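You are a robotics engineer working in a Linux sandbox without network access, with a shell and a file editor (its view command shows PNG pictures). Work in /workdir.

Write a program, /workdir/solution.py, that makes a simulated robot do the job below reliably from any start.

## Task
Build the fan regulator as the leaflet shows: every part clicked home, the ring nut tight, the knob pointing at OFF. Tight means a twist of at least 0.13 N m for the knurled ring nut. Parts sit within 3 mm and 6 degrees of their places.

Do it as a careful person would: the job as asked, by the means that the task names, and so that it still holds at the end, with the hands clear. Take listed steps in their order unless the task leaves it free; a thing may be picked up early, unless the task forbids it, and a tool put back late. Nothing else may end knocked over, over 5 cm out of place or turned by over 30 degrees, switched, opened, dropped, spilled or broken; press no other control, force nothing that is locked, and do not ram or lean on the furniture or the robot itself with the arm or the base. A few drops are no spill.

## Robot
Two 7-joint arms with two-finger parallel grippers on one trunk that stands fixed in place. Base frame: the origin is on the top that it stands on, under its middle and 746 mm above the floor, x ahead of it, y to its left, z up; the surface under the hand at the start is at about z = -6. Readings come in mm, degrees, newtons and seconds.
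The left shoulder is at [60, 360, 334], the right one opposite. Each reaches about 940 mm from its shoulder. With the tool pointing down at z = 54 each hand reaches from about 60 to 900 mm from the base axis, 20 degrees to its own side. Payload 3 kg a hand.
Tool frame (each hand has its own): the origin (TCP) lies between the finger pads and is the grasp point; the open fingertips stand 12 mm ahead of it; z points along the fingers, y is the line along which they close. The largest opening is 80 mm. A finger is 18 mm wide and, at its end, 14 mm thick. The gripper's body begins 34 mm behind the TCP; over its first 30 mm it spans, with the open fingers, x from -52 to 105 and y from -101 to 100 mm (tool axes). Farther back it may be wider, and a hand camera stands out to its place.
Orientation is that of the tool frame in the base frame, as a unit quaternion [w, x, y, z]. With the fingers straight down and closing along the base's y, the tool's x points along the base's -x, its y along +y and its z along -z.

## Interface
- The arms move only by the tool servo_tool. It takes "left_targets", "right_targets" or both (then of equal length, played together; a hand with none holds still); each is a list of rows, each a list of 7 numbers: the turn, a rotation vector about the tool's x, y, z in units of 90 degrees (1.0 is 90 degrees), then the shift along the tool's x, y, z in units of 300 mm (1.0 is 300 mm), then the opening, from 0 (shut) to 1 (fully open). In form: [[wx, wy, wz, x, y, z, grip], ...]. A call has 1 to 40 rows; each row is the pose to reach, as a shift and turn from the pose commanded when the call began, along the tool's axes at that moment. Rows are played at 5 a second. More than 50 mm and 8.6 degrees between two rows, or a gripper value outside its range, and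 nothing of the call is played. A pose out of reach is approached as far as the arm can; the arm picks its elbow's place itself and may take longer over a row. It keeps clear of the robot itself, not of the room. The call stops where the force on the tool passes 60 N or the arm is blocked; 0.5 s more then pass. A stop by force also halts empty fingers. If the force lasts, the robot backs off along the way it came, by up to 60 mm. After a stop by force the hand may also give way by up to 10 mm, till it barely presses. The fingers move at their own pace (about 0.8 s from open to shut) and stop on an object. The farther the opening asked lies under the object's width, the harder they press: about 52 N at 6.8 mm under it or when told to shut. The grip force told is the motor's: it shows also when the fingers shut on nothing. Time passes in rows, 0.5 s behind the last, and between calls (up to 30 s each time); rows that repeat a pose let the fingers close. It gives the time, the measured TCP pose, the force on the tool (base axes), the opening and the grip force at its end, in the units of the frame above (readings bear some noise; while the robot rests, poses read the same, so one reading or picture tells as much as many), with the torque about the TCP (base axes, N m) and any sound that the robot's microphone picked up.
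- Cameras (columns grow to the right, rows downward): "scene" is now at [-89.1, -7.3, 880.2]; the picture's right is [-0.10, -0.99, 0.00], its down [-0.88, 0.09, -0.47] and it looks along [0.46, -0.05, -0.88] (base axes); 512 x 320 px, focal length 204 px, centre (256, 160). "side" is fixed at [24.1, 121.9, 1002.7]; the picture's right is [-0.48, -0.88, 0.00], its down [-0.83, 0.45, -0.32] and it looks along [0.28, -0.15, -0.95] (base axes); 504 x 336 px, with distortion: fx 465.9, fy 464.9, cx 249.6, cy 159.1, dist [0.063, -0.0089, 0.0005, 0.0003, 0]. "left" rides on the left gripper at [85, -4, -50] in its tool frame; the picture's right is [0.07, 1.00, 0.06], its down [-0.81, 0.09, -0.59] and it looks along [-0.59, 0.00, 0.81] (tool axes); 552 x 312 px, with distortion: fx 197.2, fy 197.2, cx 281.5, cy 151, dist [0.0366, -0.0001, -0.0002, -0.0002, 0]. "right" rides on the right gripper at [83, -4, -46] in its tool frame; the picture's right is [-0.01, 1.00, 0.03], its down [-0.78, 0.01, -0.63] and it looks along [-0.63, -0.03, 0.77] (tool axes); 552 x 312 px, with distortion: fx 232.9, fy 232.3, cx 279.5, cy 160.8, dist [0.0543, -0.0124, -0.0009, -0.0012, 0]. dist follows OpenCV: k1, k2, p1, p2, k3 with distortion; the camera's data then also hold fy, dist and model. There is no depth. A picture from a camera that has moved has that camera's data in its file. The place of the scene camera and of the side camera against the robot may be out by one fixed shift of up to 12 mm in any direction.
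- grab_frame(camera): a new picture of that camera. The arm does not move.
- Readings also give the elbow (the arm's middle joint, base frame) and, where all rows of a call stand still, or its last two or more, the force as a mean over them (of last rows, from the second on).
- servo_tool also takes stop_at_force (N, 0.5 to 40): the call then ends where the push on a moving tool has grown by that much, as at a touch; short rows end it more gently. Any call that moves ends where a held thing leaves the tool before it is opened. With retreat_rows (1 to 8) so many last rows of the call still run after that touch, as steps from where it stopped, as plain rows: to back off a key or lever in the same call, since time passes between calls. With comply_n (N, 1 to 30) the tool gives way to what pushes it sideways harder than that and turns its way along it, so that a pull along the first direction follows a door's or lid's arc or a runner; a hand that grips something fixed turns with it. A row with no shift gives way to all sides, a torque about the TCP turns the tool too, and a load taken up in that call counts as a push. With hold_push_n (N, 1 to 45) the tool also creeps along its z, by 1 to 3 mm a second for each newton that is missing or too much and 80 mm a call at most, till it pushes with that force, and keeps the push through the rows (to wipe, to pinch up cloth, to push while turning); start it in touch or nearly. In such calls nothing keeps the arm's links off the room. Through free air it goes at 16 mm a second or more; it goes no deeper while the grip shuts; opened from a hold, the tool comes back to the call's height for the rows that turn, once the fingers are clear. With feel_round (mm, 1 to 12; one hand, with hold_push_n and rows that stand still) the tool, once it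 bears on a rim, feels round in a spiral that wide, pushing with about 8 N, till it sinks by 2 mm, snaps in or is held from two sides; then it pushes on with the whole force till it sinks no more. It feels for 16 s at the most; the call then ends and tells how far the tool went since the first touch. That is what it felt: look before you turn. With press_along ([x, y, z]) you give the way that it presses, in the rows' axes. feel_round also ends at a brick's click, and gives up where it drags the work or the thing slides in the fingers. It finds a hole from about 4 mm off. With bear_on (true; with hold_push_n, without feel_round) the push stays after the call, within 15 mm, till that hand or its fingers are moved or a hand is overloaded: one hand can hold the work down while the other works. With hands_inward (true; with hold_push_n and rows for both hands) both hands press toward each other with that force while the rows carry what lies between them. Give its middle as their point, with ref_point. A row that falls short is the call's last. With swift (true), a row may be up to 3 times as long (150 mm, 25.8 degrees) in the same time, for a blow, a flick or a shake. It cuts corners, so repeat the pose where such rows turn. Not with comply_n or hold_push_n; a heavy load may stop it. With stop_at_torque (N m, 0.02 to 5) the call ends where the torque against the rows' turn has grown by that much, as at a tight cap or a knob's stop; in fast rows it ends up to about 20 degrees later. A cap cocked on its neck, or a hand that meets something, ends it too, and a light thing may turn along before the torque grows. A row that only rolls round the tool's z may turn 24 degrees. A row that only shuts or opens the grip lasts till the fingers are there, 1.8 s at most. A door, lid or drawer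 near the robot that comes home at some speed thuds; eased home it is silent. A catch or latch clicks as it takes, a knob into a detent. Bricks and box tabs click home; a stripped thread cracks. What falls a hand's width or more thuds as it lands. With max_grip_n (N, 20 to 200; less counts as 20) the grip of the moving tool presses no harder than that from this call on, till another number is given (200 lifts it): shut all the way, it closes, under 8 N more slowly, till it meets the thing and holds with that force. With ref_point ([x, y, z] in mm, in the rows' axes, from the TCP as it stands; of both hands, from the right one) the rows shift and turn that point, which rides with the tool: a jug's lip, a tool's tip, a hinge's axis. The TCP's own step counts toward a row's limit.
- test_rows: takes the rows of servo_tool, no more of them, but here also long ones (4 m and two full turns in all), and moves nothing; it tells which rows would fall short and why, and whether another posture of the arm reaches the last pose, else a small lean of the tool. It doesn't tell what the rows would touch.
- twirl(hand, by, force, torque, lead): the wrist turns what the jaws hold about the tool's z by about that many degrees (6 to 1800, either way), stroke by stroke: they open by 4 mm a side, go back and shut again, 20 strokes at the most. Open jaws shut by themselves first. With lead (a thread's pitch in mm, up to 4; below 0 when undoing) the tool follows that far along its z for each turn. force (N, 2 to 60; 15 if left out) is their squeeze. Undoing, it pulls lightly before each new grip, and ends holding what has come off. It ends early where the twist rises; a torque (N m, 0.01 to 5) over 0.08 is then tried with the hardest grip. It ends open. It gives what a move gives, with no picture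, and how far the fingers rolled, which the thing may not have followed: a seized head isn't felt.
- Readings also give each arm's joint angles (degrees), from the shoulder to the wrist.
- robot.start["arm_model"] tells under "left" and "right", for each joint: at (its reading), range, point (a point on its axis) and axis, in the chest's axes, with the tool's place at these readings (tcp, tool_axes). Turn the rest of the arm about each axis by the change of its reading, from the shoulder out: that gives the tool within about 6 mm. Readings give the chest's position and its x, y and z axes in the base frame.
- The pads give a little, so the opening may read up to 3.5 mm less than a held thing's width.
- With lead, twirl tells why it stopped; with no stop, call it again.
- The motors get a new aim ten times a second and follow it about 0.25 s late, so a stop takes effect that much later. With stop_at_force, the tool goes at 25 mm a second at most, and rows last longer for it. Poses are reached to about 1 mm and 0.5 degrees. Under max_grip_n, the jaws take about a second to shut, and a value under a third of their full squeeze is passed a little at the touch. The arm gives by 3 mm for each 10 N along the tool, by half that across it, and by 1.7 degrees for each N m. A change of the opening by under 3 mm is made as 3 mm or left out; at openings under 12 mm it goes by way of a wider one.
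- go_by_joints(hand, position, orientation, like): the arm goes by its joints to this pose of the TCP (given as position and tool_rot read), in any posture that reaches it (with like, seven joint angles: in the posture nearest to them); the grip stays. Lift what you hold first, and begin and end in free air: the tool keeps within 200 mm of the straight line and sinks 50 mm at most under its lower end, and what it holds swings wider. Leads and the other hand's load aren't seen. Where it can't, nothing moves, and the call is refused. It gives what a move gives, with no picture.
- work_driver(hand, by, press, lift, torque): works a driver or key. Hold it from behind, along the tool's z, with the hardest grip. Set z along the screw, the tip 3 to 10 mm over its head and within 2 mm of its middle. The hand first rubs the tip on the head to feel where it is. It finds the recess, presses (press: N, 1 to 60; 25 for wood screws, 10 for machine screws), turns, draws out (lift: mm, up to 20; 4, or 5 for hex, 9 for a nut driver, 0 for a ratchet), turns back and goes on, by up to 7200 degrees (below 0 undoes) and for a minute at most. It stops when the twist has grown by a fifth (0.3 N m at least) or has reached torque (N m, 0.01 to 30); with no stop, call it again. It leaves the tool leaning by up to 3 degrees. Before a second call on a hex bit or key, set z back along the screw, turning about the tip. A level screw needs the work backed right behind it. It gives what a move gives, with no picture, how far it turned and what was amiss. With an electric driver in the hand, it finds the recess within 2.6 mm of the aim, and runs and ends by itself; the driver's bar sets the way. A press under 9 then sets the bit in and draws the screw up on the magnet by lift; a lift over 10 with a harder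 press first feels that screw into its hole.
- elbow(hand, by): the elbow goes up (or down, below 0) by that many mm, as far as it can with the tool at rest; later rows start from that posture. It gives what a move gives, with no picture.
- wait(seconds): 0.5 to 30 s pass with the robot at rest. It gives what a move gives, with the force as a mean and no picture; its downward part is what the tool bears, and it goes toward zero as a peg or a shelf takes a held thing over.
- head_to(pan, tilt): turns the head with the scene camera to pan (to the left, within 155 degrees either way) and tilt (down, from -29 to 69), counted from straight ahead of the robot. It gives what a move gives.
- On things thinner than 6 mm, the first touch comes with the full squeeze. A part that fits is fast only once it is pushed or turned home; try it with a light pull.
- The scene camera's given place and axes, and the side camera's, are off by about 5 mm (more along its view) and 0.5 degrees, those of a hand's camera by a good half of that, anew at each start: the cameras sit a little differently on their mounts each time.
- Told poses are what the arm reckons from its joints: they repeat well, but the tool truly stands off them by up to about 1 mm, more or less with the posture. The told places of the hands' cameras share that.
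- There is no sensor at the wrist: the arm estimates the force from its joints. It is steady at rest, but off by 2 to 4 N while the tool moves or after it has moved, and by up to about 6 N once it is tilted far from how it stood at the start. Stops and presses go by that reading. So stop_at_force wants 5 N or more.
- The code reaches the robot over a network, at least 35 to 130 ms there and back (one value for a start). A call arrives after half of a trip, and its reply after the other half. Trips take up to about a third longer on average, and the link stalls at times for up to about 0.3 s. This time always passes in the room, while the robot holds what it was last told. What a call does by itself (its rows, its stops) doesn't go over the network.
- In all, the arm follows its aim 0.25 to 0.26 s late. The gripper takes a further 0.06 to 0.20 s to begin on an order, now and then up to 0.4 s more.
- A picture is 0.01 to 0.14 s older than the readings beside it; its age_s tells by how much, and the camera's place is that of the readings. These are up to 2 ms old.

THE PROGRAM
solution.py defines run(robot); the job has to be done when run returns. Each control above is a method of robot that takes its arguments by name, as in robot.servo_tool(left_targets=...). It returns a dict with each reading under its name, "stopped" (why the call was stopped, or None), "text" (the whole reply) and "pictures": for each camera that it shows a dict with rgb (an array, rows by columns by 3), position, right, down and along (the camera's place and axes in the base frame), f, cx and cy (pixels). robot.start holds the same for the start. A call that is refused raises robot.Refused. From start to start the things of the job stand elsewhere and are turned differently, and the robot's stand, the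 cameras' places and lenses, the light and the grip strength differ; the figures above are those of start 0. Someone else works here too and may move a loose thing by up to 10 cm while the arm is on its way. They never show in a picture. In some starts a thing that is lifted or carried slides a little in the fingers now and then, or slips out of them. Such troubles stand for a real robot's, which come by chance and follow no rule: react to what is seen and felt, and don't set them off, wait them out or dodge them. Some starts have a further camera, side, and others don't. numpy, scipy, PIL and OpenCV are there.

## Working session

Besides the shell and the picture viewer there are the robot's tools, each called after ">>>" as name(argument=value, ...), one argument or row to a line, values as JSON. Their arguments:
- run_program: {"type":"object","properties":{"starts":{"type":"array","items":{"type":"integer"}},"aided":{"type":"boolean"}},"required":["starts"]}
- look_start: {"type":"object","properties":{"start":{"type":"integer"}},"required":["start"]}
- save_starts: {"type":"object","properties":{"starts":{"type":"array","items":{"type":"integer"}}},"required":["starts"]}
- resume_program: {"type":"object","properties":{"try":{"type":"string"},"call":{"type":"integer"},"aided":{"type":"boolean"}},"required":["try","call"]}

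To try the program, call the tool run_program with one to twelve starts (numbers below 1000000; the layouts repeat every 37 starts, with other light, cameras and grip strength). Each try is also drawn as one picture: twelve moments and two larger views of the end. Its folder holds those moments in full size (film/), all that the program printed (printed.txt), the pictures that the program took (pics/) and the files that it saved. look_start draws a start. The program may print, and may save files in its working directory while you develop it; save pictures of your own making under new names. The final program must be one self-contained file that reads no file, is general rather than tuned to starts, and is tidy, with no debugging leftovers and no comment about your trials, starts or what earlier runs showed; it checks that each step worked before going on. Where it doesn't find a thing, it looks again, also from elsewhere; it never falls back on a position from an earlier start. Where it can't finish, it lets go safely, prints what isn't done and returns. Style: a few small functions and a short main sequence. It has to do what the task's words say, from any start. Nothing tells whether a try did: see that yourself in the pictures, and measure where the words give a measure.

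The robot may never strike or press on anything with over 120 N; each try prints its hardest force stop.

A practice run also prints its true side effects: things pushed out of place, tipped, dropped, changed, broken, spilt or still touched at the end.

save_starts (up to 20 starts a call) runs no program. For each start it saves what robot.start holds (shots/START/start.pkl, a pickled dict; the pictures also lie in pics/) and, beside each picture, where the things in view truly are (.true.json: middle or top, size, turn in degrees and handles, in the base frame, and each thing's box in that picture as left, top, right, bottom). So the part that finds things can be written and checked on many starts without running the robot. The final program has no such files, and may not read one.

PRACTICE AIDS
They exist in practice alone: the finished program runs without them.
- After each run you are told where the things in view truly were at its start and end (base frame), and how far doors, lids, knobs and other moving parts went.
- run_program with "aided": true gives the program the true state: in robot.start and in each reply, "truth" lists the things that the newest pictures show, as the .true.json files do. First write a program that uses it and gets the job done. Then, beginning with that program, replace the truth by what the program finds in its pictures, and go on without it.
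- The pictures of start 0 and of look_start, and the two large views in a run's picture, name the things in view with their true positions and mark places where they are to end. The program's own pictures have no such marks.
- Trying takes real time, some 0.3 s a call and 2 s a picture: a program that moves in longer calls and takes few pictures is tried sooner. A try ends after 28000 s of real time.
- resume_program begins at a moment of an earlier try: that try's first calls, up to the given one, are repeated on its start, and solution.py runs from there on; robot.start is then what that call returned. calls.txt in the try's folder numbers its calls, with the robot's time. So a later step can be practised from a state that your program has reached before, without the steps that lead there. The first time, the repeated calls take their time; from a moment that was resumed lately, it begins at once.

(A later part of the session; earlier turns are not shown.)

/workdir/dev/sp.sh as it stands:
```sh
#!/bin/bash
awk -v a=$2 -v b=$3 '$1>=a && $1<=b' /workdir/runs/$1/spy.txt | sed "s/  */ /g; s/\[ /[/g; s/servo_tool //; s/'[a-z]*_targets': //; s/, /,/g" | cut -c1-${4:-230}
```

View /tmp/last.png

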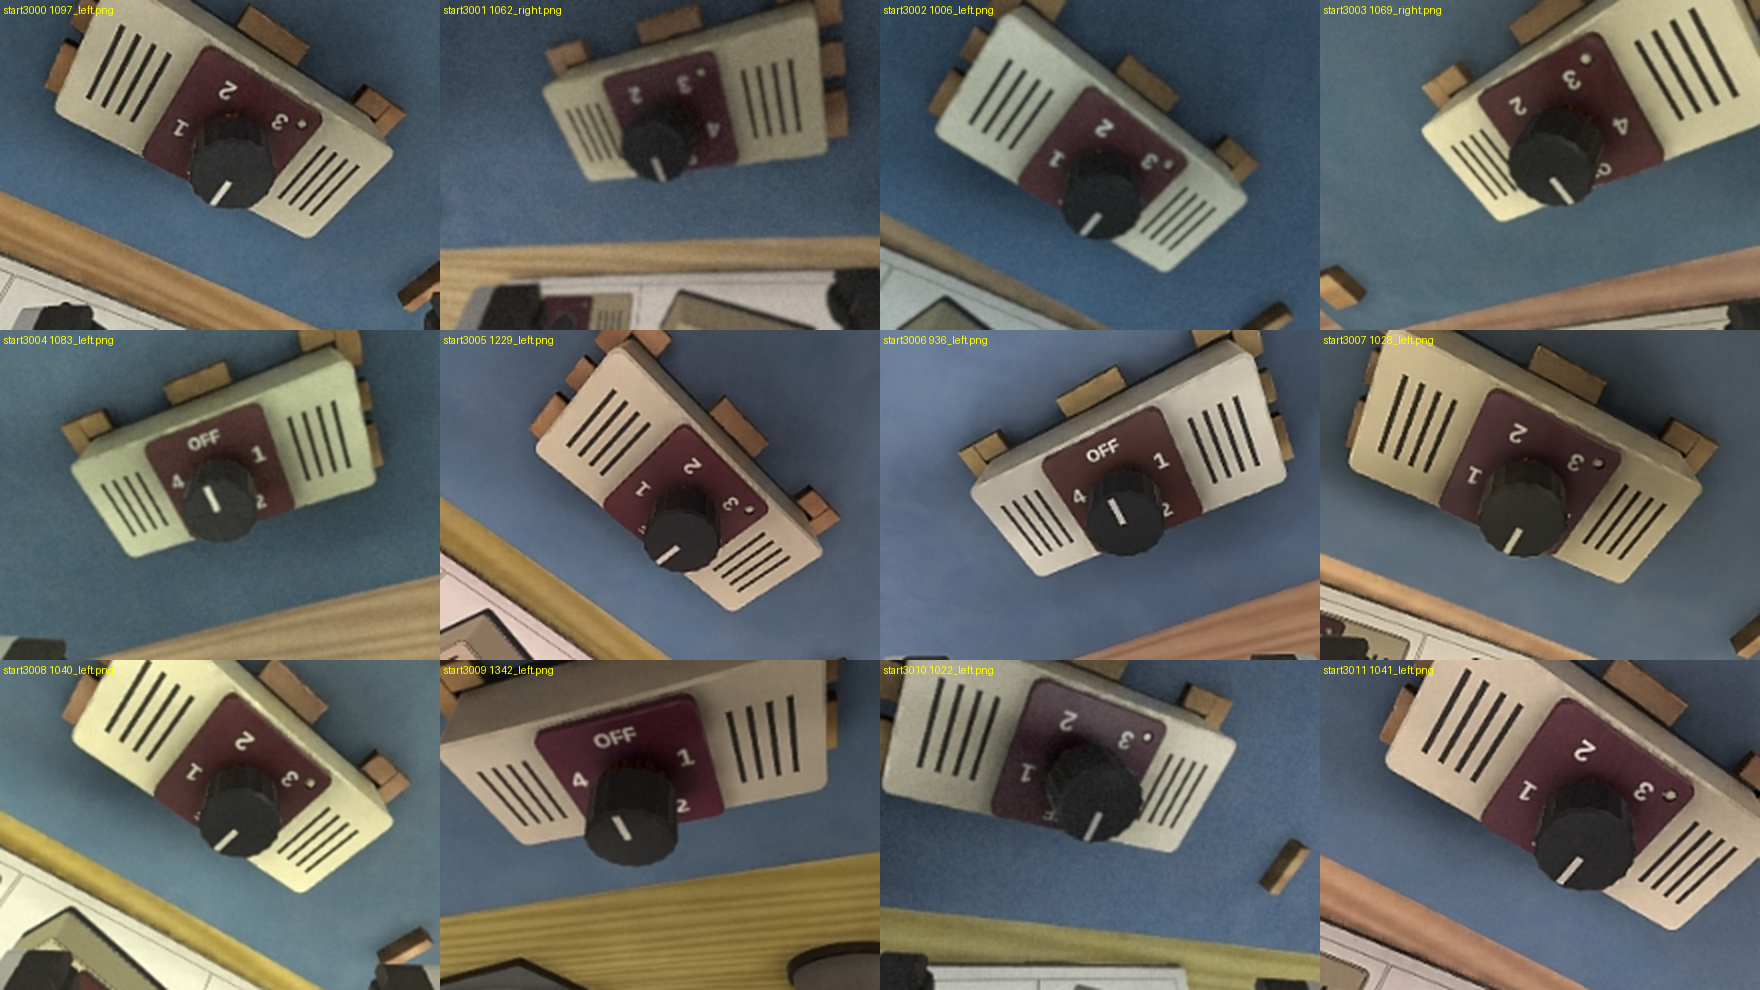

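```bash
cd /workdir/dev; for r in 073_start2027 073_start2030 072_start2020; do echo "=== $r"; n=$(grep -n "pop" ../runs/$r/spy.txt | head -1 | cut -d: -f2 | cut -d' ' -f1); ./sp.sh $r $((n-22)) $((n+45)) 250; done
```

```text
=== 073_start2027
720 t1165 l {1,'max_grip_n': 200} [306.9,61.6,74.6] [-0.6,-0.9,1.4] [0.12,-0.14,-0.01] 31.5 0.0 [89,10,-33,157,23,15,-17] 
721 t1166 l {6} [306.7,61.9,74.4] [-0.5,-2.8,0.2] [0.31,-0.16,0.0] 31.5 0.1 [82,10,-27,157,18,15,-44] 
722 t1167 l {1,'stop_at_force': 8} [305.6,62.7,69.8] [0.5,-2.4,2.1] [0.2,0.01,0.1] 31.5 0.1 [82,11,-26,158,19,14,-43] 
723 t1168 l {1} [305.6,62.6,69.9] [-0.1,-1.9,1.1] [0.18,-0.07,0.1] 31.5 0.0 [81,10,-26,157,20,14,-45] 
724 t1170 l {1,'max_grip_n': 20} [306.0,62.4,70.0] [1.4,-1.7,0.5] [0.17,0.0,0.06] 21.7 16.7 [81,11,-26,157,19,14,-44] 
725 t1171 l {1,'max_grip_n': 200} [306.0,62.4,70.0] [0.3,-2.0,0.7] [0.17,-0.01,0.05] 31.8 0.1 [81,11,-26,157,19,14,-44] 
726 t1174 l {13} [305.6,62.6,72.2] [-0.7,-0.9,-0.7] [0.01,-0.28,-0.08] 31.8 0.0 [101,13,-43,156,34,17,35] 
727 t1175 l {1,'stop_at_force': 8} [305.7,62.1,69.8] [-0.5,-0.9,0.5] [0.07,-0.28,0.04] 31.8 0.0 [100,14,-42,156,34,16,35] 
728 t1175 l {1} [305.7,62.1,69.8] [-0.3,-2.0,0.9] [0.18,-0.25,0.0] 31.8 0.0 [100,14,-42,156,34,16,36] 
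729 t1176 l {1} [305.2,63.1,69.7] [0.0,-1.9,0.6] [0.15,-0.23,0.01] 31.8 0.1 [100,14,-42,156,34,16,36] 
730 t1177 l {1} [305.2,63.1,69.7] [0.3,-1.4,1.2] [0.13,-0.2,0.07] 31.8 0.0 [100,14,-42,156,34,16,35] 
731 t1178 l {1} [305.7,61.9,69.9] [0.5,-2.0,1.1] [0.14,-0.22,-0.04] 31.8 0.0 [100,14,-41,156,35,16,34] 
732 t1179 l {1,'max_grip_n': 20} [305.7,61.7,70.0] [-0.6,-1.6,0.7] [0.11,-0.36,-0.07] 21.7 16.0 [100,14,-42,156,35,17,35] 
733 t1187 l {35} [306.0,62.3,69.0] [-0.2,-3.5,3.2] [0.01,-0.13,-0.03] 21.7 16.2 [56,9,-5,158,3,13,-146] 
734 t1188 l {1} [305.9,62.3,68.9] [0.2,-5.3,8.3] [-0.04,-0.1,-0.08] 21.7 17.3 [54,9,-4,158,2,13,-152] 
736 t1189 l {1,'max_grip_n': 200} [305.7,62.5,68.8] [-0.7,-2.9,0.8] [0.08,-0.14,-0.08] 31.8 0.0 [54,9,-3,158,2,12,-152] 
737 t1197 l {35} [304.9,64.5,68.1] [-1.8,-1.9,-0.9] [0.17,-0.41,-0.2] 31.8 0.0 [95,13,-38,156,31,16,32] 
738 t1198 l {1} [306.1,61.5,71.9] [0.0,-1.0,-0.9] [0.12,-0.08,-0.23] 31.8 0.0 [98,13,-40,156,30,16,38] 
739 t1198 l {1,'stop_at_force': 8} [305.3,63.1,69.0] [0.2,-3.0,0.3] [0.26,-0.06,-0.17] 31.8 0.1 [96,13,-38,156,32,16,36] 
740 t1199 l {1} [305.4,63.0,69.1] [0.3,-2.7,0.3] [0.24,-0.05,-0.17] 31.8 0.1 [96,13,-38,156,32,16,36] 
741 t1201 l {1,'max_grip_n': 20} [305.4,63.1,69.1] [-0.5,-3.0,1.5] [0.25,-0.13,-0.1] 21.0 16.4 [96,13,-39,156,32,15,37] 
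742 t1208 l {30} [305.6,61.9,68.0] [-1.8,0.2,7.0] [0.32,-0.28,-0.08] 20.3 16.4 [50,10,0,158,0,13,-150] {'heard': 'pop'}
744 t1209 l {1,'max_grip_n': 200} [305.5,61.9,68.0] [-1.6,-2.6,0.2] [0.3,-0.39,-0.11] 31.1 0.1 [51,10,0,158,0,13,-150] {'heard': 'snap'}
745 t1215 l {29} [305.4,62.3,68.4] [0.3,-2.7,-0.2] [0.33,-0.1,-0.03] 31.1 0.0 [91,12,-34,157,29,14,39] 
746 t1216 l {1,'stop_at_force': 8} [305.4,62.3,68.3] [0.0,-1.3,-0.5] [0.19,-0.24,-0.04] 31.1 0.1 [91,12,-34,156,28,15,40] 
747 t1218 l {1,'max_grip_n': 20} [305.4,62.3,68.3] [-1.4,-0.4,-0.8] [0.07,-0.39,-0.03] 21.3 16.5 [91,12,-34,156,28,15,40] 
748 t1224 l {29} [305.5,62.6,67.4] [-0.6,-1.5,4.5] [0.0,-0.23,-0.01] 21.3 16.8 [46,10,3,158,-4,12,-147] 
750 t1226 l {1,'max_grip_n': 200} [305.6,62.2,65.7] [-1.5,-1.7,2.0] [0.03,-0.26,-0.02] 31.5 0.0 [47,10,3,158,-4,12,-147] 
751 t1232 l {29} [306.1,63.0,69.4] [-1.4,-2.3,1.5] [0.12,-0.28,0.01] 31.5 0.1 [90,12,-34,157,26,14,41] 
752 t1233 l {1,'stop_at_force': 8} [305.0,62.6,67.2] [0.2,-1.1,-0.2] [0.08,-0.01,0.14] 31.5 0.0 [90,12,-33,157,26,15,41] 
753 t1234 l {1} [305.0,62.3,67.4] [-0.2,-0.5,0.3] [0.0,-0.02,0.08] 31.5 0.1 [90,12,-32,157,27,14,40] 
754 t1234 l {1} [305.9,62.8,67.4] [-1.7,-2.3,0.6] [0.14,-0.18,0.12] 31.5 0.1 [89,12,-33,157,27,14,40] 
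755 t1236 l {1,'max_grip_n': 20} [305.7,62.7,67.9] [0.3,-1.7,0.1] [0.17,0.16,-0.04] 21.7 16.6 [89,12,-32,157,28,15,40] 
756 t1243 l {35} [305.6,62.1,66.4] [-0.3,-0.3,4.6] [0.0,-0.15,0.11] 21.3 16.9 [47,10,3,158,-3,13,-142] 
757 t1244 l {1} [305.7,62.1,66.3] [-1.8,-0.7,9.1] [0.24,-0.08,0.06] 21.3 16.7 [45,10,4,158,-4,12,-147] 
759 t1246 l {1,'max_grip_n': 200} [305.6,62.2,66.3] [-1.6,-2.5,0.3] [0.22,-0.25,0.06] 31.5 0.0 [45,10,4,158,-4,12,-146] 
760 t1252 l {29} [305.4,62.6,65.0] [0.3,-1.3,0.5] [0.09,-0.03,-0.09] 31.5 0.1 [88,13,-31,157,29,14,39] 
761 t1253 l {1,'stop_at_force': 8} [305.4,62.5,67.2] [0.0,-2.7,0.4] [0.21,-0.04,-0.14] 31.5 0.1 [90,12,-33,157,26,14,41] 
762 t1254 l {1} [305.4,62.6,67.1] [0.0,-2.8,0.2] [0.22,-0.04,-0.14] 31.5 0.0 [90,12,-33,157,26,14,41] 
763 t1254 l {1} [305.5,62.7,66.1] [-0.7,-2.4,0.6] [0.23,-0.15,-0.08] 31.5 0.0 [88,12,-31,157,29,14,39] 
764 t1256 l {1,'max_grip_n': 20} [305.5,62.5,66.0] [-0.9,-2.3,1.0] [0.22,-0.15,-0.1] 20.6 16.1 [88,12,-31,157,29,14,39] 
765 t1264 l {35} [306.0,62.3,65.2] [0.1,-4.2,4.4] [0.25,-0.22,-0.01] 20.6 16.2 [44,10,5,158,-4,12,-143] 
766 t1264 l {1} [305.9,62.3,65.2] [0.8,-5.5,3.3] [0.29,-0.17,0.02] 20.6 16.3 [43,10,6,158,-5,12,-146] 
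768 t1265 l {1,'max_grip_n': 200} [305.2,62.9,63.6] [-1.2,-2.5,0.7] [0.26,-0.21,0.0] 31.5 0.0 [44,10,6,158,-5,12,-146] 
769 t1272 l {29} [305.1,62.8,67.6] [-0.1,-2.3,0.3] [0.27,-0.1,-0.02] 31.5 0.1 [86,12,-30,157,24,14,43] 
770 t1272 l {1,'stop_at_force': 8} [305.6,63.0,65.7] [0.9,-2.8,1.7] [0.25,-0.1,0.03] 31.5 0.1 [86,12,-29,157,25,14,42] 
771 t1274 l {1,'max_grip_n': 20} [305.4,62.6,65.9] [0.0,-1.7,1.1] [0.11,-0.16,0.01] 21.3 16.7 [86,12,-30,157,25,14,42] 
772 t1281 l {30} [305.7,62.3,64.6] [-1.0,0.4,7.4] [0.07,-0.07,-0.12] 21.3 16.4 [40,10,8,158,-7,12,-145] 
774 t1282 l {1,'max_grip_n': 200} [305.6,62.3,64.5] [0.2,-2.5,1.3] [0.19,0.02,-0.15] 31.5 0.0 [40,10,8,158,-7,12,-145] 
775 t1289 l {30} [306.0,62.8,65.5] [-1.6,-1.2,0.1] [0.04,-0.31,-0.16] 31.5 0.1 [84,12,-28,157,25,13,42] 
776 t1290 l {1,'stop_at_force': 8} [305.7,62.1,64.8] [-0.5,-2.2,0.6] [0.08,-0.16,-0.11] 31.5 0.1 [84,12,-28,157,24,14,43] 
777 t1290 l {1} [305.6,63.1,64.7] [0.4,-1.6,1.3] [0.15,-0.14,-0.08] 31.5 0.0 [84,12,-28,157,25,14,42] 
778 t1291 l {1} [305.6,62.8,64.7] [0.0,-2.1,-0.2] [0.2,-0.21,-0.02] 31.5 0.0 [84,12,-28,157,25,13,42] 
779 t1293 l {1,'max_grip_n': 20} [305.6,62.6,64.6] [-0.9,-2.0,-0.8] [0.19,-0.27,-0.02] 21.3 16.4 [84,12,-28,157,25,13,42] 
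780 t1300 l {35} [305.6,62.4,63.9] [-1.0,-1.3,5.4] [0.31,-0.13,0.09] 21.3 16.7 [38,11,11,158,-10,12,-137] 
781 t1301 l {1} [305.7,62.4,63.8] [-0.2,-0.3,8.2] [0.25,-0.12,-0.08] 21.3 16.6 [35,11,13,158,-10,12,-143] 
783 t1303 l {1,'max_grip_n': 200} [305.6,62.4,63.7] [0.4,-1.6,1.8] [0.2,-0.11,-0.1] 31.5 0.0 [35,11,13,158,-10,12,-143] 
784 t1309 l {30} [305.2,62.4,64.0] [1.0,-2.3,0.3] [0.0,-0.01,-0.04] 31.5 0.0 [78,12,-23,157,20,13,46] 
785 t1310 l {1,'stop_at_force': 8} [305.2,62.5,64.0] [0.9,-2.3,0.2] [-0.01,-0.02,-0.03] 31.5 0.1 [78,12,-23,157,20,13,46] 
786 t1312 l {1,'max_grip_n': 20} [306.0,62.7,64.0] [-1.0,-3.6,0.6] [0.09,-0.27,0.0] 20.3 17.4 [78,12,-23,157,20,13,45] 
787 t1318 l {30} [305.0,62.7,62.7] [-2.6,-1.5,7.9] [0.17,-0.26,-0.17] 20.3 17.3 [32,11,15,157,-14,12,-140] 
=== 073_start2030
844 t1349 l {1,'stop_at_force': 8} [330.7,-76.9,72.3] [0.6,-0.4,1.9] [0.19,0.06,0.02] 32.2 0.1 [37,23,19,133,-18,26,-17] 
845 t1351 l {1,'max_grip_n': 20} [330.6,-76.7,71.9] [0.3,0.2,2.1] [0.09,0.11,-0.03] 21.3 16.1 [37,24,19,134,-18,26,-17] 
846 t1352 l {1,'max_grip_n': 200} [330.6,-76.7,71.8] [0.1,0.3,1.8] [0.08,0.1,-0.04] 31.1 0.1 [37,24,19,134,-18,26,-17] 
847 t1355 l {13} [330.1,-76.7,74.4] [0.6,-1.3,0.2] [0.1,-0.08,-0.23] 31.1 0.0 [55,22,3,134,-2,24,62] 
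848 t1356 l {1,'stop_at_force': 8} [331.5,-77.1,72.4] [-0.8,-0.8,0.9] [0.01,-0.26,-0.26] 31.1 0.1 [55,22,3,134,-3,24,62] 
849 t1357 l {1} [331.2,-77.1,72.5] [-0.7,-0.7,0.9] [0.0,-0.25,-0.26] 31.1 0.1 [55,22,3,134,-3,24,62] 
850 t1358 l {1} [330.3,-77.5,72.4] [-0.4,-0.1,-0.2] [0.08,-0.09,-0.25] 31.1 0.0 [55,22,3,134,-2,24,62] 
851 t1359 l {1,'max_grip_n': 20} [330.4,-77.6,72.4] [-0.6,-0.1,0.0] [0.06,-0.12,-0.24] 21.3 16.2 [55,22,3,134,-3,24,62] 
852 t1366 l {30} [330.7,-77.8,71.4] [-1.7,-2.5,5.9] [0.4,-0.07,-0.06] 21.3 15.9 [13,30,41,132,-40,31,-122] 
854 t1368 l {1,'max_grip_n': 200} [330.7,-77.7,71.4] [-0.5,-2.1,1.2] [0.33,-0.11,-0.06] 31.1 0.1 [13,30,41,132,-40,31,-122] 
855 t1375 l {30} [330.4,-77.3,71.2] [0.5,0.2,-0.2] [0.01,0.02,-0.12] 31.1 0.1 [54,22,4,134,-3,24,62] 
856 t1375 l {1,'stop_at_force': 8} [330.7,-77.3,72.3] [0.5,0.5,0.2] [0.06,0.15,-0.17] 31.1 0.1 [55,22,3,134,-4,24,62] 
857 t1376 l {1} [330.5,-77.3,71.3] [0.7,0.8,0.9] [-0.02,0.08,-0.17] 31.1 0.0 [55,22,3,134,-4,24,62] 
858 t1378 l {1,'max_grip_n': 20} [330.6,-77.1,71.4] [0.8,0.8,-0.3] [0.13,-0.08,-0.22] 20.7 16.3 [54,22,4,134,-3,24,62] 
859 t1385 l {29} [330.4,-77.0,70.3] [2.0,-0.8,5.1] [0.16,0.02,-0.11] 20.7 15.9 [13,31,41,132,-41,31,-122] 
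861 t1386 l {1,'max_grip_n': 200} [330.6,-76.9,69.0] [1.7,-1.1,1.8] [0.13,-0.06,-0.17] 31.6 0.2 [13,31,41,131,-41,31,-122] 
862 t1393 l {35} [330.4,-76.7,72.0] [1.6,0.1,1.9] [0.07,0.14,-0.17] 31.6 0.1 [52,22,5,134,-4,24,57] 
863 t1394 l {1} [330.8,-77.2,73.0] [1.5,-0.1,0.2] [0.05,0.13,-0.13] 31.6 0.1 [54,22,4,134,-4,24,63] 
864 t1395 l {1,'stop_at_force': 8} [330.6,-77.4,70.8] [1.6,-0.2,1.3] [0.01,0.1,-0.08] 31.6 0.0 [54,22,4,134,-4,24,63] 
865 t1397 l {1,'max_grip_n': 20} [330.6,-77.2,70.5] [1.5,-0.1,1.2] [0.0,0.09,-0.06] 21.8 16.4 [54,22,4,134,-4,24,63] 
866 t1404 l {30} [330.2,-77.3,69.6] [0.7,2.2,7.9] [0.21,0.07,0.01] 21.8 15.8 [13,31,42,132,-41,31,-121] {'heard': 'pop'}
868 t1405 l {1,'max_grip_n': 200} [330.0,-77.3,69.5] [1.0,0.3,2.1] [0.15,0.05,0.02] 31.9 0.0 [13,31,42,132,-41,31,-121] {'heard': 'snap'}
869 t1412 l {29} [330.7,-76.6,70.3] [0.2,-1.0,0.8] [0.08,-0.02,-0.01] 31.9 0.1 [53,22,5,134,-3,24,62] 
870 t1412 l {1,'stop_at_force': 8} [330.4,-77.6,70.0] [1.2,0.5,0.4] [0.0,0.09,-0.08] 31.9 0.1 [54,22,4,134,-4,24,63] 
871 t1413 l {1} [330.4,-77.6,70.0] [1.2,0.3,0.4] [0.02,0.08,-0.09] 31.9 0.1 [54,22,4,134,-4,24,63] 
872 t1414 l {1} [330.4,-77.6,69.0] [1.2,-0.5,0.9] [0.09,0.05,0.0] 31.9 0.1 [54,22,4,134,-4,23,63] 
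873 t1415 l {1} [330.8,-76.4,69.8] [1.1,-0.5,0.5] [0.08,0.03,-0.02] 31.9 0.0 [54,22,4,134,-4,23,63] 
874 t1416 l {1} [330.6,-76.9,69.6] [1.1,0.0,0.4] [0.01,0.09,-0.03] 31.9 0.1 [53,22,5,134,-3,24,62] 
875 t1418 l {1,'max_grip_n': 20} [330.7,-77.6,69.5] [0.8,0.1,0.4] [-0.01,0.17,-0.06] 21.3 15.8 [53,22,4,134,-4,24,62] 
876 t1424 l {29} [330.1,-77.2,68.5] [1.8,-1.5,4.6] [0.25,0.05,-0.04] 21.3 16.3 [12,32,43,131,-44,31,-120] 
878 t1425 l {1,'max_grip_n': 200} [330.3,-77.2,67.6] [1.1,-1.6,1.1] [0.18,0.11,-0.12] 31.1 0.0 [12,32,42,131,-44,31,-119] 
879 t1432 l {29} [330.5,-77.2,71.1] [0.8,-1.9,1.3] [0.24,0.0,-0.13] 31.1 0.1 [52,22,6,134,-5,24,64] 
880 t1432 l {1,'stop_at_force': 8} [330.4,-77.4,68.3] [0.6,-1.8,2.1] [0.27,0.04,-0.13] 31.1 0.0 [52,23,5,134,-6,23,64] 
881 t1433 l {1} [330.5,-77.3,69.3] [-0.1,-1.0,1.7] [0.13,0.0,-0.22] 31.1 0.1 [52,22,6,134,-5,24,64] 
882 t1435 l {1,'max_grip_n': 20} [331.0,-77.0,69.2] [-0.3,-0.9,1.6] [0.1,0.05,-0.12] 20.4 15.9 [52,22,6,134,-5,24,64] 
883 t1442 l {29} [330.2,-77.0,68.3] [0.5,2.1,6.3] [0.08,0.08,-0.1] 20.4 16.0 [11,32,43,131,-43,32,-120] 
885 t1443 l {1,'max_grip_n': 200} [330.0,-76.9,68.2] [0.8,0.4,0.7] [0.1,0.07,-0.07] 31.4 0.2 [11,32,43,131,-43,32,-120] 
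886 t1450 l {29} [330.9,-77.4,68.1] [0.3,-0.6,1.2] [0.09,0.09,-0.09] 31.4 0.0 [52,23,5,134,-5,24,64] 
887 t1450 l {1,'stop_at_force': 8} [330.3,-76.9,68.0] [0.9,-0.9,0.8] [0.04,-0.02,-0.02] 31.4 0.0 [52,23,6,134,-5,24,63] 
888 t1452 l {1,'max_grip_n': 20} [330.2,-77.0,67.8] [0.9,-0.4,0.8] [-0.02,-0.03,-0.02] 21.8 15.7 [52,23,6,134,-5,24,63] 
889 t1459 l {29} [330.7,-77.4,67.1] [0.2,-1.2,4.4] [0.27,-0.11,-0.16] 21.8 16.4 [11,33,44,131,-44,32,-119] 
891 t1460 l {1,'max_grip_n': 200} [330.6,-77.3,65.8] [0.7,-1.8,0.5] [0.32,0.1,-0.13] 31.9 0.1 [11,33,43,131,-45,32,-119] 
892 t1466 l {29} [330.5,-77.1,69.2] [1.2,-0.8,0.6] [0.11,-0.03,-0.19] 31.9 0.1 [51,22,6,134,-6,24,64] 
893 t1467 l {1,'stop_at_force': 8} [330.4,-77.5,66.8] [1.1,-0.5,1.7] [0.08,-0.01,-0.18] 31.9 0.0 [52,23,6,134,-6,24,64] 
894 t1468 l {1} [330.3,-77.5,67.0] [1.2,-0.6,1.8] [0.08,0.0,-0.16] 31.9 0.0 [52,23,6,134,-6,24,64] 
895 t1470 l {1,'max_grip_n': 20} [330.3,-77.5,67.0] [1.1,-0.6,2.0] [0.11,0.01,-0.16] 21.0 16.5 [52,23,6,134,-6,24,64] 
896 t1477 l {30} [330.7,-77.1,66.5] [-2.8,1.9,7.4] [0.12,-0.04,-0.04] 21.0 16.1 [10,33,44,131,-45,32,-119] 
898 t1478 l {1,'max_grip_n': 200} [331.1,-76.7,65.1] [0.3,-0.4,2.5] [0.08,0.08,-0.05] 31.1 0.1 [10,33,44,131,-45,32,-119] 
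899 t1484 l {30} [331.2,-76.6,68.1] [0.6,1.2,1.3] [-0.05,-0.06,-0.11] 31.1 0.1 [51,23,7,134,-7,24,64] 
900 t1485 l {1,'stop_at_force': 8} [330.1,-77.4,66.8] [0.4,0.7,1.6] [-0.03,-0.06,-0.1] 31.1 0.0 [51,23,7,134,-7,23,65] 
901 t1486 l {1} [330.7,-76.8,66.2] [0.4,0.6,1.3] [-0.04,-0.12,0.01] 31.1 0.2 [51,23,7,134,-7,23,64] 
902 t1488 l {1,'max_grip_n': 20} [330.8,-76.8,66.4] [0.3,0.1,1.0] [0.02,-0.13,0.01] 20.7 16.3 [51,23,7,134,-7,23,64] 
903 t1494 l {29} [330.3,-77.9,65.5] [-2.1,2.5,7.5] [0.15,-0.09,-0.16] 20.7 16.5 [10,34,45,131,-46,33,-118] 
905 t1496 l {1,'max_grip_n': 200} [330.1,-77.8,65.4] [-0.7,-0.4,2.0] [0.02,-0.2,-0.14] 31.6 0.1 [10,34,45,131,-46,33,-118] 
906 t1503 l {29} [330.2,-77.8,65.6] [-0.2,0.4,1.0] [0.11,0.01,-0.1] 31.6 0.0 [50,23,7,134,-7,24,65] 
907 t1504 l {1,'stop_at_force': 8} [330.9,-77.6,65.8] [-1.5,0.0,0.6] [0.1,-0.22,-0.15] 31.6 0.0 [50,23,7,134,-7,23,65] 
908 t1504 l {1} [330.7,-76.7,65.9] [-0.5,-0.4,0.5] [0.13,-0.14,-0.07] 31.6 0.1 [51,23,7,134,-7,23,66] 
909 t1505 l {1} [331.0,-76.6,65.7] [-0.1,-0.2,0.6] [-0.03,-0.1,-0.17] 31.6 0.2 [50,23,7,134,-7,24,64] 
910 t1506 l {1} [330.4,-77.8,65.6] [-0.3,0.8,0.4] [-0.08,-0.12,-0.19] 31.6 0.1 [51,23,7,134,-7,23,66] 
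911 t1507 l {1} [330.9,-77.1,65.7] [0.1,0.4,0.8] [-0.08,0.03,-0.2] 31.6 0.2 [50,23,7,134,-7,24,65] 
=== 072_start2020
723 t1220 l {1,'stop_at_force': 8} [363.6,-40.8,73.9] [0.3,-0.9,-0.1] [0.18,-0.13,-0.06] 32.1 0.0 [81,23,-25,136,23,25,43] 
724 t1221 l {1} [363.2,-40.8,72.9] [0.6,-0.9,0.4] [0.21,-0.11,-0.02] 32.1 0.0 [81,23,-26,135,23,26,44] 
725 t1222 l {1} [363.3,-40.7,73.1] [0.6,-0.9,0.9] [0.23,-0.27,0.0] 32.1 0.0 [81,23,-25,136,23,25,43] 
726 t1223 l {1,'max_grip_n': 20} [363.2,-40.4,73.1] [0.0,-1.2,1.1] [0.2,-0.34,-0.01] 21.3 17.9 [81,23,-25,136,23,25,43] 
727 t1231 l {35} [362.9,-40.3,72.4] [1.0,-0.1,5.8] [0.26,0.17,0.08] 21.1 17.5 [39,21,12,136,-12,23,-135] 
728 t1232 l {1} [363.1,-40.3,72.4] [-0.6,0.9,7.9] [0.17,-0.04,0.02] 21.1 17.5 [37,21,14,136,-13,24,-141] 
730 t1233 l {1,'max_grip_n': 200} [362.9,-40.2,72.3] [0.8,-1.6,0.3] [0.16,-0.02,-0.01] 31.2 0.1 [37,21,15,136,-12,24,-141] 
731 t1240 l {30} [363.1,-40.5,71.6] [0.2,-0.4,0.8] [0.17,-0.12,-0.02] 31.2 0.0 [79,23,-24,136,22,24,45] 
732 t1241 l {1,'stop_at_force': 8} [363.8,-40.0,72.5] [0.7,-0.9,-0.1] [0.18,-0.09,0.04] 31.2 0.1 [79,23,-23,136,22,25,44] 
733 t1242 l {1} [363.6,-40.0,72.4] [0.9,-0.8,0.0] [0.18,-0.08,0.05] 31.2 0.0 [79,23,-23,136,22,25,44] 
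734 t1242 l {1} [362.4,-40.1,72.0] [1.5,-0.7,0.7] [0.34,-0.09,0.14] 31.2 0.1 [79,23,-24,136,21,25,45] 
735 t1243 l {1} [363.7,-40.1,72.3] [1.2,-0.2,0.7] [0.31,-0.07,0.1] 31.2 0.1 [79,23,-24,136,21,25,45] 
736 t1244 l {1} [363.2,-40.3,72.4] [1.2,-0.2,0.3] [0.28,-0.06,0.09] 31.2 0.0 [79,23,-24,136,21,25,45] 
737 t1246 l {1,'max_grip_n': 20} [363.3,-40.1,72.4] [1.9,-1.4,0.5] [0.35,0.08,0.17] 21.4 17.5 [78,23,-23,136,22,24,44] 
738 t1252 l {29} [362.8,-40.4,71.2] [-0.2,1.4,6.4] [0.13,-0.06,-0.11] 21.4 17.3 [36,22,15,136,-14,23,-139] 
740 t1254 l {1,'max_grip_n': 200} [362.8,-40.3,71.2] [0.6,-0.2,0.7] [0.12,-0.06,-0.11] 31.4 0.1 [36,22,15,136,-14,23,-139] 
741 t1260 l {29} [362.8,-41.0,72.2] [0.2,-1.5,-0.2] [0.39,-0.06,0.12] 31.4 0.1 [78,23,-23,136,21,25,45] 
742 t1261 l {1,'stop_at_force': 8} [362.8,-39.9,71.2] [1.1,-2.0,-0.2] [0.4,0.09,0.11] 31.4 0.0 [78,23,-22,136,21,24,45] 
743 t1262 l {1} [362.9,-40.0,71.3] [0.9,-2.1,-0.1] [0.4,0.09,0.11] 31.4 0.1 [78,23,-22,136,21,24,45] 
744 t1264 l {1,'max_grip_n': 20} [363.9,-40.0,71.2] [1.2,-2.1,0.5] [0.32,0.13,0.0] 22.1 17.5 [78,23,-22,136,21,25,45] 
745 t1270 l {29} [362.1,-40.2,70.4] [0.6,-1.0,3.8] [0.19,-0.01,0.07] 22.1 17.3 [34,22,17,136,-17,24,-138] {'heard': 'pop'}
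747 t1271 l {1,'max_grip_n': 200} [362.3,-39.9,69.2] [0.8,-1.1,0.4] [0.29,-0.08,0.03] 32.1 0.1 [34,22,17,136,-17,24,-138] {'heard': 'snap'}
748 t1279 l {35} [362.6,-40.1,73.0] [1.0,-1.6,0.1] [0.18,-0.1,0.05] 32.1 0.1 [76,22,-21,136,20,24,40] 
749 t1280 l {1} [362.4,-40.6,73.3] [0.7,-1.9,0.8] [0.33,-0.08,-0.04] 32.1 0.1 [78,22,-22,136,20,25,46] 
750 t1281 l {1,'stop_at_force': 8} [363.3,-40.2,69.8] [0.7,-1.8,1.4] [0.38,-0.18,-0.1] 32.1 0.1 [77,23,-22,136,21,24,45] 
751 t1282 l {1} [363.3,-40.4,70.0] [0.7,-1.8,1.3] [0.39,-0.19,-0.08] 32.1 0.0 [77,23,-22,136,21,24,45] 
752 t1282 l {1} [363.2,-40.5,71.0] [0.5,-1.0,0.4] [0.21,-0.22,-0.13] 32.1 0.1 [78,23,-22,136,20,24,46] 
753 t1284 l {1,'max_grip_n': 20} [363.2,-40.3,71.0] [0.6,-1.0,0.6] [0.2,-0.22,-0.11] 21.1 17.4 [78,23,-22,136,20,24,46] 
754 t1290 l {30} [362.8,-40.0,70.1] [-1.3,0.4,5.4] [0.11,-0.12,-0.08] 20.9 17.3 [32,22,19,136,-17,24,-138] 
756 t1292 l {1,'max_grip_n': 200} [362.7,-39.9,70.0] [0.5,-0.3,-0.2] [0.09,-0.15,-0.14] 31.8 0.0 [32,22,19,136,-17,24,-138] 
757 t1299 l {30} [362.9,-40.4,70.1] [0.6,-0.7,-0.5] [0.08,-0.21,0.0] 31.8 0.0 [75,22,-20,136,19,24,46] 
758 t1300 l {1,'stop_at_force': 8} [362.8,-40.5,70.1] [-0.6,-0.9,-0.5] [0.09,-0.35,0.08] 31.8 0.0 [76,23,-21,136,18,24,47] 
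759 t1300 l {1} [362.8,-40.4,70.0] [-0.6,-0.9,-0.5] [0.1,-0.35,0.11] 31.8 0.0 [76,23,-21,136,18,24,47] 
760 t1302 l {1,'max_grip_n': 20} [363.2,-40.0,70.1] [-0.2,-0.9,1.0] [0.28,-0.32,0.06] 21.1 17.1 [75,22,-20,136,19,24,46] 
761 t1308 l {29} [362.9,-40.5,69.0] [-1.6,1.2,6.6] [0.0,0.11,0.09] 21.1 18.0 [31,23,20,136,-19,24,-136] 
763 t1310 l {1,'max_grip_n': 200} [362.8,-40.5,68.9] [1.1,-1.6,1.0] [0.09,-0.07,0.06] 31.1 0.1 [31,23,19,136,-19,24,-136] 
764 t1316 l {29} [363.2,-40.0,68.6] [0.8,-1.2,-0.7] [0.31,0.0,-0.17] 31.1 0.1 [74,23,-19,136,18,24,47] 
765 t1317 l {1,'stop_at_force': 8} [363.1,-40.3,68.8] [0.4,0.3,-0.5] [0.08,0.01,-0.07] 31.1 0.1 [74,22,-19,136,18,24,47] 
766 t1319 l {1,'max_grip_n': 20} [363.2,-40.3,68.8] [0.0,0.2,-0.3] [0.14,-0.05,-0.07] 22.1 17.7 [74,23,-19,136,18,24,47] 
767 t1325 l {29} [362.7,-40.4,67.8] [1.3,0.4,3.4] [0.28,0.13,-0.01] 22.1 17.0 [29,23,22,136,-21,24,-135] 
769 t1326 l {1,'max_grip_n': 200} [363.4,-40.4,67.0] [1.2,-1.2,1.0] [0.18,0.0,-0.01] 32.1 0.0 [29,23,21,136,-21,24,-135] 
770 t1334 l {35} [363.1,-40.2,69.8] [1.7,-2.0,0.3] [0.3,0.02,-0.11] 32.1 0.0 [71,22,-16,136,15,23,43] 
771 t1335 l {1} [363.4,-40.4,69.9] [0.9,-0.9,-0.6] [0.12,-0.1,-0.11] 32.1 0.0 [72,22,-17,136,16,24,48] 
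772 t1336 l {1,'stop_at_force': 8} [363.2,-40.6,68.6] [1.2,-1.4,-0.4] [0.2,0.03,-0.12] 32.1 0.1 [72,22,-17,136,16,24,48] 
773 t1337 l {1} [363.4,-40.6,68.5] [0.9,-1.2,0.8] [0.31,-0.05,-0.06] 32.1 0.0 [72,22,-17,136,16,23,48] 
774 t1338 l {1} [363.4,-40.6,68.5] [0.7,-1.1,0.7] [0.31,-0.09,-0.06] 32.1 0.0 [72,22,-17,136,16,24,48] 
775 t1338 l {1} [362.6,-39.8,67.8] [0.8,-0.8,0.7] [0.26,-0.07,0.04] 32.1 0.1 [72,22,-17,136,16,23,49] 
776 t1339 l {1} [363.3,-40.0,67.4] [0.5,-0.2,0.4] [0.22,-0.19,0.05] 32.1 0.0 [72,22,-17,136,16,23,48] 
777 t1341 l {1,'max_grip_n': 20} [363.4,-40.1,67.5] [0.5,-0.2,0.5] [0.21,-0.17,0.05] 21.1 17.7 [72,22,-17,136,16,23,48] 
778 t1347 l {29} [362.5,-40.0,66.5] [1.5,1.5,4.7] [0.16,-0.03,-0.03] 21.1 17.3 [29,23,22,136,-21,24,-136] 
780 t1349 l {1,'max_grip_n': 200} [362.4,-40.0,66.4] [1.1,-2.0,1.0] [0.14,0.01,-0.03] 32.1 0.1 [29,23,22,136,-21,24,-136] 
781 t1356 l {30} [363.3,-40.2,68.3] [0.1,-1.4,0.9] [0.18,-0.17,-0.05] 32.1 0.0 [72,22,-17,136,18,23,48] 
782 t1356 l {1,'stop_at_force': 8} [363.2,-40.5,67.5] [1.7,-1.9,1.0] [0.27,0.13,0.02] 32.1 0.1 [73,23,-18,136,17,24,48] 
783 t1358 l {1,'max_grip_n': 20} [363.2,-40.3,67.7] [1.3,-2.0,0.7] [0.28,0.09,0.0] 21.3 17.4 [73,23,-18,136,17,24,48] 
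784 t1364 l {29} [362.9,-40.4,66.9] [0.2,0.5,6.8] [0.29,0.03,-0.02] 21.1 17.5 [28,24,22,136,-22,24,-134] 
786 t1366 l {1,'max_grip_n': 200} [362.9,-40.3,66.8] [1.5,-1.4,1.0] [0.28,0.0,0.02] 31.2 0.0 [28,24,22,136,-22,24,-134] 
787 t1372 l {29} [363.0,-40.9,66.7] [0.8,-1.7,0.6] [0.25,-0.14,0.11] 31.2 0.1 [71,23,-16,136,16,23,48] 
788 t1373 l {1,'stop_at_force': 8} [362.7,-39.7,66.4] [0.4,-2.4,0.5] [0.34,-0.12,0.06] 31.2 0.0 [71,22,-16,136,16,23,49] 
789 t1374 l {1} [362.7,-39.9,66.5] [0.5,-2.5,0.4] [0.32,-0.12,0.05] 31.2 0.1 [71,22,-16,136,16,23,49] 
790 t1375 l {1} [364.0,-40.8,66.7] [0.4,-1.6,0.7] [0.26,-0.09,0.03] 31.2 0.0 [71,23,-16,136,16,23,48] 
```

```bash
cd /workdir/dev; ls; ls old; cat rb.py | head -60
```

```text
__pycache__
a_core.py
b_fit.py
bad.sh
c1.py
c10.py
c11.py
c12.py
c13.py
c2.py
c3.py
c4.py
c5.py
c6.py
c7.py
c8.py
c9.py
c_kit.py
cases.py
d1.py
d_move.py
data.py
dbg.py
e1.py
e2.py
e3.py
e4.py
e5.py
e53.py
e54.py
e55.py
e56.py
e57.py
e58.py
e59.py
e60.py
e61.py
e62.py
e63.py
e64.py
e_see.py
ed.py
ev.sh
f_plan.py
fake.py
g_bench.py
h1.py
h2.py
h3.py
h_work.py
i1.py
j3.py
k1.pkl
k1.py
k2.py
k3.py
k4.py
k5.py
k6.py
l1.py
lg.sh
lib0.py
m.png
m2.png
meas.py
mk.sh
mkd.sh
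mkf.sh
mont.py
n1.py
n10.py
n11.py
n12.py
n2.py
n3.py
n4.py
n5.py
n6.py
n7.py
n8.py
n9.py
nr.py
old
only.py
only2.py
only_nut.py
p1.py
p2.py
p3.py
p4.py
p5.py
p6.py
p7.py
p8.py
p9.py
pk.py
q1.py
q2.py
rb.py
res.py
resume.txt
s1.py
s2.py
s3.py
s4.py
s5.py
smoke.py
sp.sh
st.py
t1.py
tru.py
undef.py
util.py
v1.py
v2.py
v3.py
v4.py
w1.py
w2.py
w3.py
w4.py
w5.py
x10.py
x11.py
x12.py
x13.py
x2.py
x3.py
x4.py
x5.py
x6.py
x7.py
x8.py
x9.py
x_nut.py
xh.py
xp.py
a_core.py
b_fit.py
c_kit.py
d_move.py
e1.py
e10.py
e2.py
e3.py
e4.py
e5.py
e6.py
e7.py
e8.py
e9.py
e_see.py
f_plan.py
f_plan1.py
f_plan2.py
h_work1.py
t1.py
t10.py
t11.py
t12.py
t2.py
t3.py
t4.py
t5.py
t6.py
t7.py
t8.py
t9.py
v23
v30
v39
v45
v52
v55
v56
v66
v71
"""Rebuild the bench of a run offline from its logged pictures."""
from util import *
import tru as TR, sys, os, time
TN={'cover':'regulator cover','ring nut':'knurled ring nut','knob':'regulator knob'}
def full(): return module('a_core.py','b_fit.py','c_kit.py','d_move.py','e_see.py','f_plan.py','g_bench.py','h_work.py')
def bench(M,run):
    S=load(run); n=int(run.split('start')[1])%37
    B=M.Bench(types.SimpleNamespace(start=TR.start(n))); arms={a.side:a for a in B.arms}
    V=[]; T={}
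    for i,s in enumerate(S):
        a=arms[s['side']]; a.told_mount=s['told']; a.width=s['width']; v=M.View(s['pic'],s['tool'],a); v.tag=s['tag']; v.index=i; v.truth=s.get('truth')
        T={**T,**{t['name']:t for t in v.truth or []}}; v.T=T; V.append(v)
    pre=[v for v in V if v.tag=='']; survey=[v for v in pre if v.camera[2,3]>270]
    f=f'/tmp/rb_{run}.pkl'
    if not os.path.exists(f):
        for a in B.arms: a.mount=a.told_mount
        mat,_=M.find_mat(survey); out={}
        for a in B.arms:
            N,q=M.fit(mat.like(M.NEST),[v for v in pre if v.arm is a],[5,5,5,0,0,2,0.03,5,3,5,0.4,0.4,0.4],(16,8,5,3,2,1.5,1.5)); out[a.side]=(a.mount,N.pose,N.scale)
        out['leaflet']=M.find_leaflet(survey,N)[0].pose; pickle.dump(out,open(f,'wb'))
    out=pickle.load(open(f,'rb'))
    for a in B.arms: a.mount,P,s=out[a.side]; B.nests[a]=M.Thing(M.NEST,P,s); a.width=80
    for a in B.arms: M.balance_colours(a,[v for v in pre if v.arm is a],B.nests[a])
    B.leaflet=M.Thing(M.LEAFLET,out['leaflet'])
    return V,survey,B
```

```bash
cd /workdir/dev; for f in x_nut.py only_nut.py res.py resume.txt mk.sh; do echo "##### $f"; cat $f; done; ls -lt x*.py | head; cat x13.py
```

```text
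##### x_nut.py
import numpy as np
from scipy.spatial.transform import Rotation as Ro
f=open('log.txt','w')
def log(*a): print(*a,file=f,flush=True)
S={}
def pose(r):
    w,x,y,z=r['left_tool_rot']; return np.array(r['left_position']),Ro.from_quat([x,y,z,w])
def go(robot,p,R,step,grip=0,**kw):
    p0,R0=pose(S['r']); d=R0.inv().apply(p-p0); w=(R0.inv()*R).as_rotvec(degrees=True)
    n=int(max(np.linalg.norm(d)/step,np.linalg.norm(w)/8))+1
    S['r']=r=robot.servo_tool(left_targets=[[*(w*(k+1)/n/90),*(d*(k+1)/n/300),grip] for k in range(n)],**kw); return r
def run(robot):
    S['r']=robot.start; top,R0=pose(robot.start); rng=np.random.default_rng(0); Z=np.array([0,0,1.])
    top=top-10*Z-[0.4,0.2,0]
    for k in range(32):
        step,grip=[(2.4,200),(0.6,200),(5,200),(1.2,200)][k%4]
        if k%4==0: yaw=rng.uniform(-60,100); off=np.r_[rng.uniform(-.7,.7,2),0]
        R=R0*Ro.from_rotvec([0,0,yaw],degrees=True)
        go(robot,top+off,R,5,max_grip_n=grip); go(robot,top+off,R,5)
        if abs(S['r']['left_joint angles'][2])>25: S['r']=robot.elbow(hand='left',by=100); go(robot,top+off,R,5)
        r=go(robot,top+off-15*Z,R,step,stop_at_force=6); h=r.get('heard'); out=[k,step,grip,round(yaw),np.round(r['left_position']-top,1),r['left_contact_force'],r['left_grip_force'],r['left_width'],h]
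        if h:
            r=go(robot,pose(r)[0]+3*Z,R,1.5); out+=['lift',r['left_position'][2],r.get('heard')]
            for _ in range(8):
                r=go(robot,pose(r)[0]-2.5*Z,R,1.5)
                if r.get('heard') or r['left_contact_force'][2]>40: break
            out+=['press',r['left_contact_force'][2],r['left_position'][2],r.get('heard')]
            for _ in range(3):
                if r['left_contact_force'][2]>6: r=go(robot,pose(r)[0]+0.3*(r['left_contact_force'][2]-3)*Z,R,2)
        S['r']=r=robot.twirl(hand='left',by=-720,lead=-1.4,force=30); out+=['undo',r.get('fingers rolled'),(r['stopped'] or '')[:20],r.get('heard'),r['left_width']]
        log(*out)
        for _ in range(3):
            if 'come off' not in (r['stopped'] or ''):
                S['r']=r=robot.twirl(hand='left',by=-720,lead=-1.4,force=30); log('  again',r.get('fingers rolled'),(r['stopped'] or '')[:20],r.get('heard'),r['left_width'])
        low=pose(r); r=go(robot,top,pose(r)[1],3); r.get('heard') and log('  rise',r['heard'])
        for _ in range(3):
            if r['left_width']<15:
                log('  lost',r['stopped'],r.get('heard')); go(robot,top,low[1],3,grip=0.5); go(robot,top,low[1],3,grip=0.5); go(robot,top-8*Z,low[1],3,grip=0.5); S['r']=r=robot.twirl(hand='left',by=-720,lead=-1.4,force=30); r=go(robot,top,pose(r)[1],3)
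        if k%4==3:
            r=robot.grab_frame(camera='left'); log('   ',[(t['name'][-6:],t['centre'],t['yaw'],t['tilt']) for t in r['truth'] if t['name'] in('knurled ring nut','rotary switch')])
##### only_nut.py
def build(bench):
    for arm in bench.arms:
        arm.move(placed(arm.pose, np.clip(arm.position, [0, -900, 300], [540, 900, 900])))
        park(bench, arm)
    take_stock(bench, find_bench(bench))
    TAG[0]='ring nut'
    for _ in range(4): advance(bench,NUT)
def mount(*a):
    log("FINAL GRASP"); raise SystemError
##### res.py
_init=Arm.__init__
def _init2(self,robot,side,sounds):
    _init(self,robot,side,sounds); m=robot.start['arm_model'][side]
    self.first_pose=shift(np.add(m['tcp'],robot.start['chest position'])); self.first_pose[:3,:3]=Rotation.from_matrix(np.array(m['tool_axes']).T).as_matrix()
Arm.__init__=_init2
_advance=advance
def advance(bench,part):
    if part is SWITCH: raise Failed("test ends")
    _advance(bench,part)
##### resume.txt
015_start0 164
##### mk.sh
#!/bin/bash
cd /workdir/dev; cat "$@" > /workdir/solution.py
-rw-r--r-- 1 agent agent 2687 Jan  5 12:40 x13.py
-rw-r--r-- 1 agent agent 3035 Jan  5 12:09 x12.py
-rw-r--r-- 1 agent agent 1682 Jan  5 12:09 xh.py
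-rw-r--r-- 1 agent agent 3062 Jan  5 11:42 x11.py
-rw-r--r-- 1 agent agent  366 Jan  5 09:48 xp.py
-rw-r--r-- 1 agent agent 1201 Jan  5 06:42 x10.py
-rw-r--r-- 1 agent agent 3862 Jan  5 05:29 x9.py
-rw-r--r-- 1 agent agent 2247 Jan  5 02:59 x8.py
-rw-r--r-- 1 agent agent 1431 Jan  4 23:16 x7.py
-rw-r--r-- 1 agent agent 2017 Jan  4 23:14 x6.py
import numpy as np
def show(k,r): print(k,r['right_position'],r['right_contact_force'],r['right_moment'],r['right_width'],r['right_grip_force'],r.get('heard'))
def tr(robot):
    t=robot.grab_frame(camera='right')['truth']; print('   ',[(x['name'][-6:],x['centre'],x['yaw'],x['tilt'],x['foot_top_z']) for x in t if x['name'] in('knurled ring nut','rotary switch')])
from scipy.spatial.transform import Rotation as Ro
class H:
    def __init__(s,robot): s.robot=robot; s.r=robot.start; s.g=0; s.heard=[]; s.roll=0; s.loose=False
    def pose(s):
        w,x,y,z=s.r['right_tool_rot']; return np.array(s.r['right_position']),Ro.from_quat([x,y,z,w])
    def rows(s,rows,tag='',**k):
        s.r=s.robot.servo_tool(right_targets=[list(map(float,x))+[s.g/80] for x in rows],**k)
        if s.r.get('heard'): s.heard.append(tag+':'+s.r['heard']); s.loose=s.r['heard'].endswith('pop')
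    def grip(s,g,**k): s.g=g; s.rows([[0]*6],'grip%d'%g,**k)
    def dz(s,d,tag='dz',**k):
        n=int(abs(d)/2.5)+1; s.rows([[0,0,0,0,0,-d*(j+1)/n/300] for j in range(n)],tag,**k)
    def to(s,p):
        for k in range(4):
            q,R=s.pose()
            if np.linalg.norm(p-q)>0.5: s.rows([[0,0,0,*((1 if np.linalg.norm(p-q)>3 else 0.65)*R.inv().apply(p-q)/300)]],'to')
    def turn(s,a,pre=0,lead=1.41,step=7.5,tag='turn'):
        n=int(abs(a)/step+.99); s.rows([[0,0,a*(j+1)/n/90,0,0,(pre+lead*a/360*(j+1)/n)/300] for j in range(n)],tag); s.roll+=a
    def nut(s):
        t=s.robot.grab_frame(camera='right')['truth']; return [(x['centre'][2],x['yaw'],x['tilt'],x['foot_top_z']) for x in t if x['name'] in('knurled ring nut',)]
    @property
    def f(s): return s.r['right_contact_force']
def run(robot):
    h=H(robot); p0=np.array([308.5,181.9,68.2])
    def sw():
        t=robot.grab_frame(camera='right')['truth']; return [(x['centre'][2],x['yaw']) for x in t if x['name'] in('knurled ring nut','rotary switch','regulator cover')]
    for k in range(3):
        h.turn(210); h.grip(31); h.turn(-210,lead=0); h.r=robot.elbow(hand='right',by=150); p0[2]-=0.82; h.to(p0); h.grip(0,max_grip_n=20); print('stroke',k,h.heard,sw())
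    h.turn(100); p0[2]-=0.4
    for k in range(10):
        h.heard=[]; sign=[-1,1][k%2]
        h.grip(31); h.to(p0); h.grip(0,max_grip_n=20)
        h.turn(-sign*45); up=0
        while not h.loose and up<5: h.dz(0.7,tag='up'); up+=0.7; f=h.f
        h.turn(sign*20,tag='loose'); h.rows([[0,0,sign*j/90,0,0,min(j/10,1)*(up+1.5)/300] for j in range(1,26)],'down'); h.rows([[0]*6]*15,'wait')
        a=list(h.heard); h.heard=[]; s=sw()
        h.dz(-2); h.turn(100,tag='cw'); h.dz(3); h.turn(-100,tag='ccw')
        print(k,sign,'up %.1f'%up,f,a,s,'TEST',h.heard)
```

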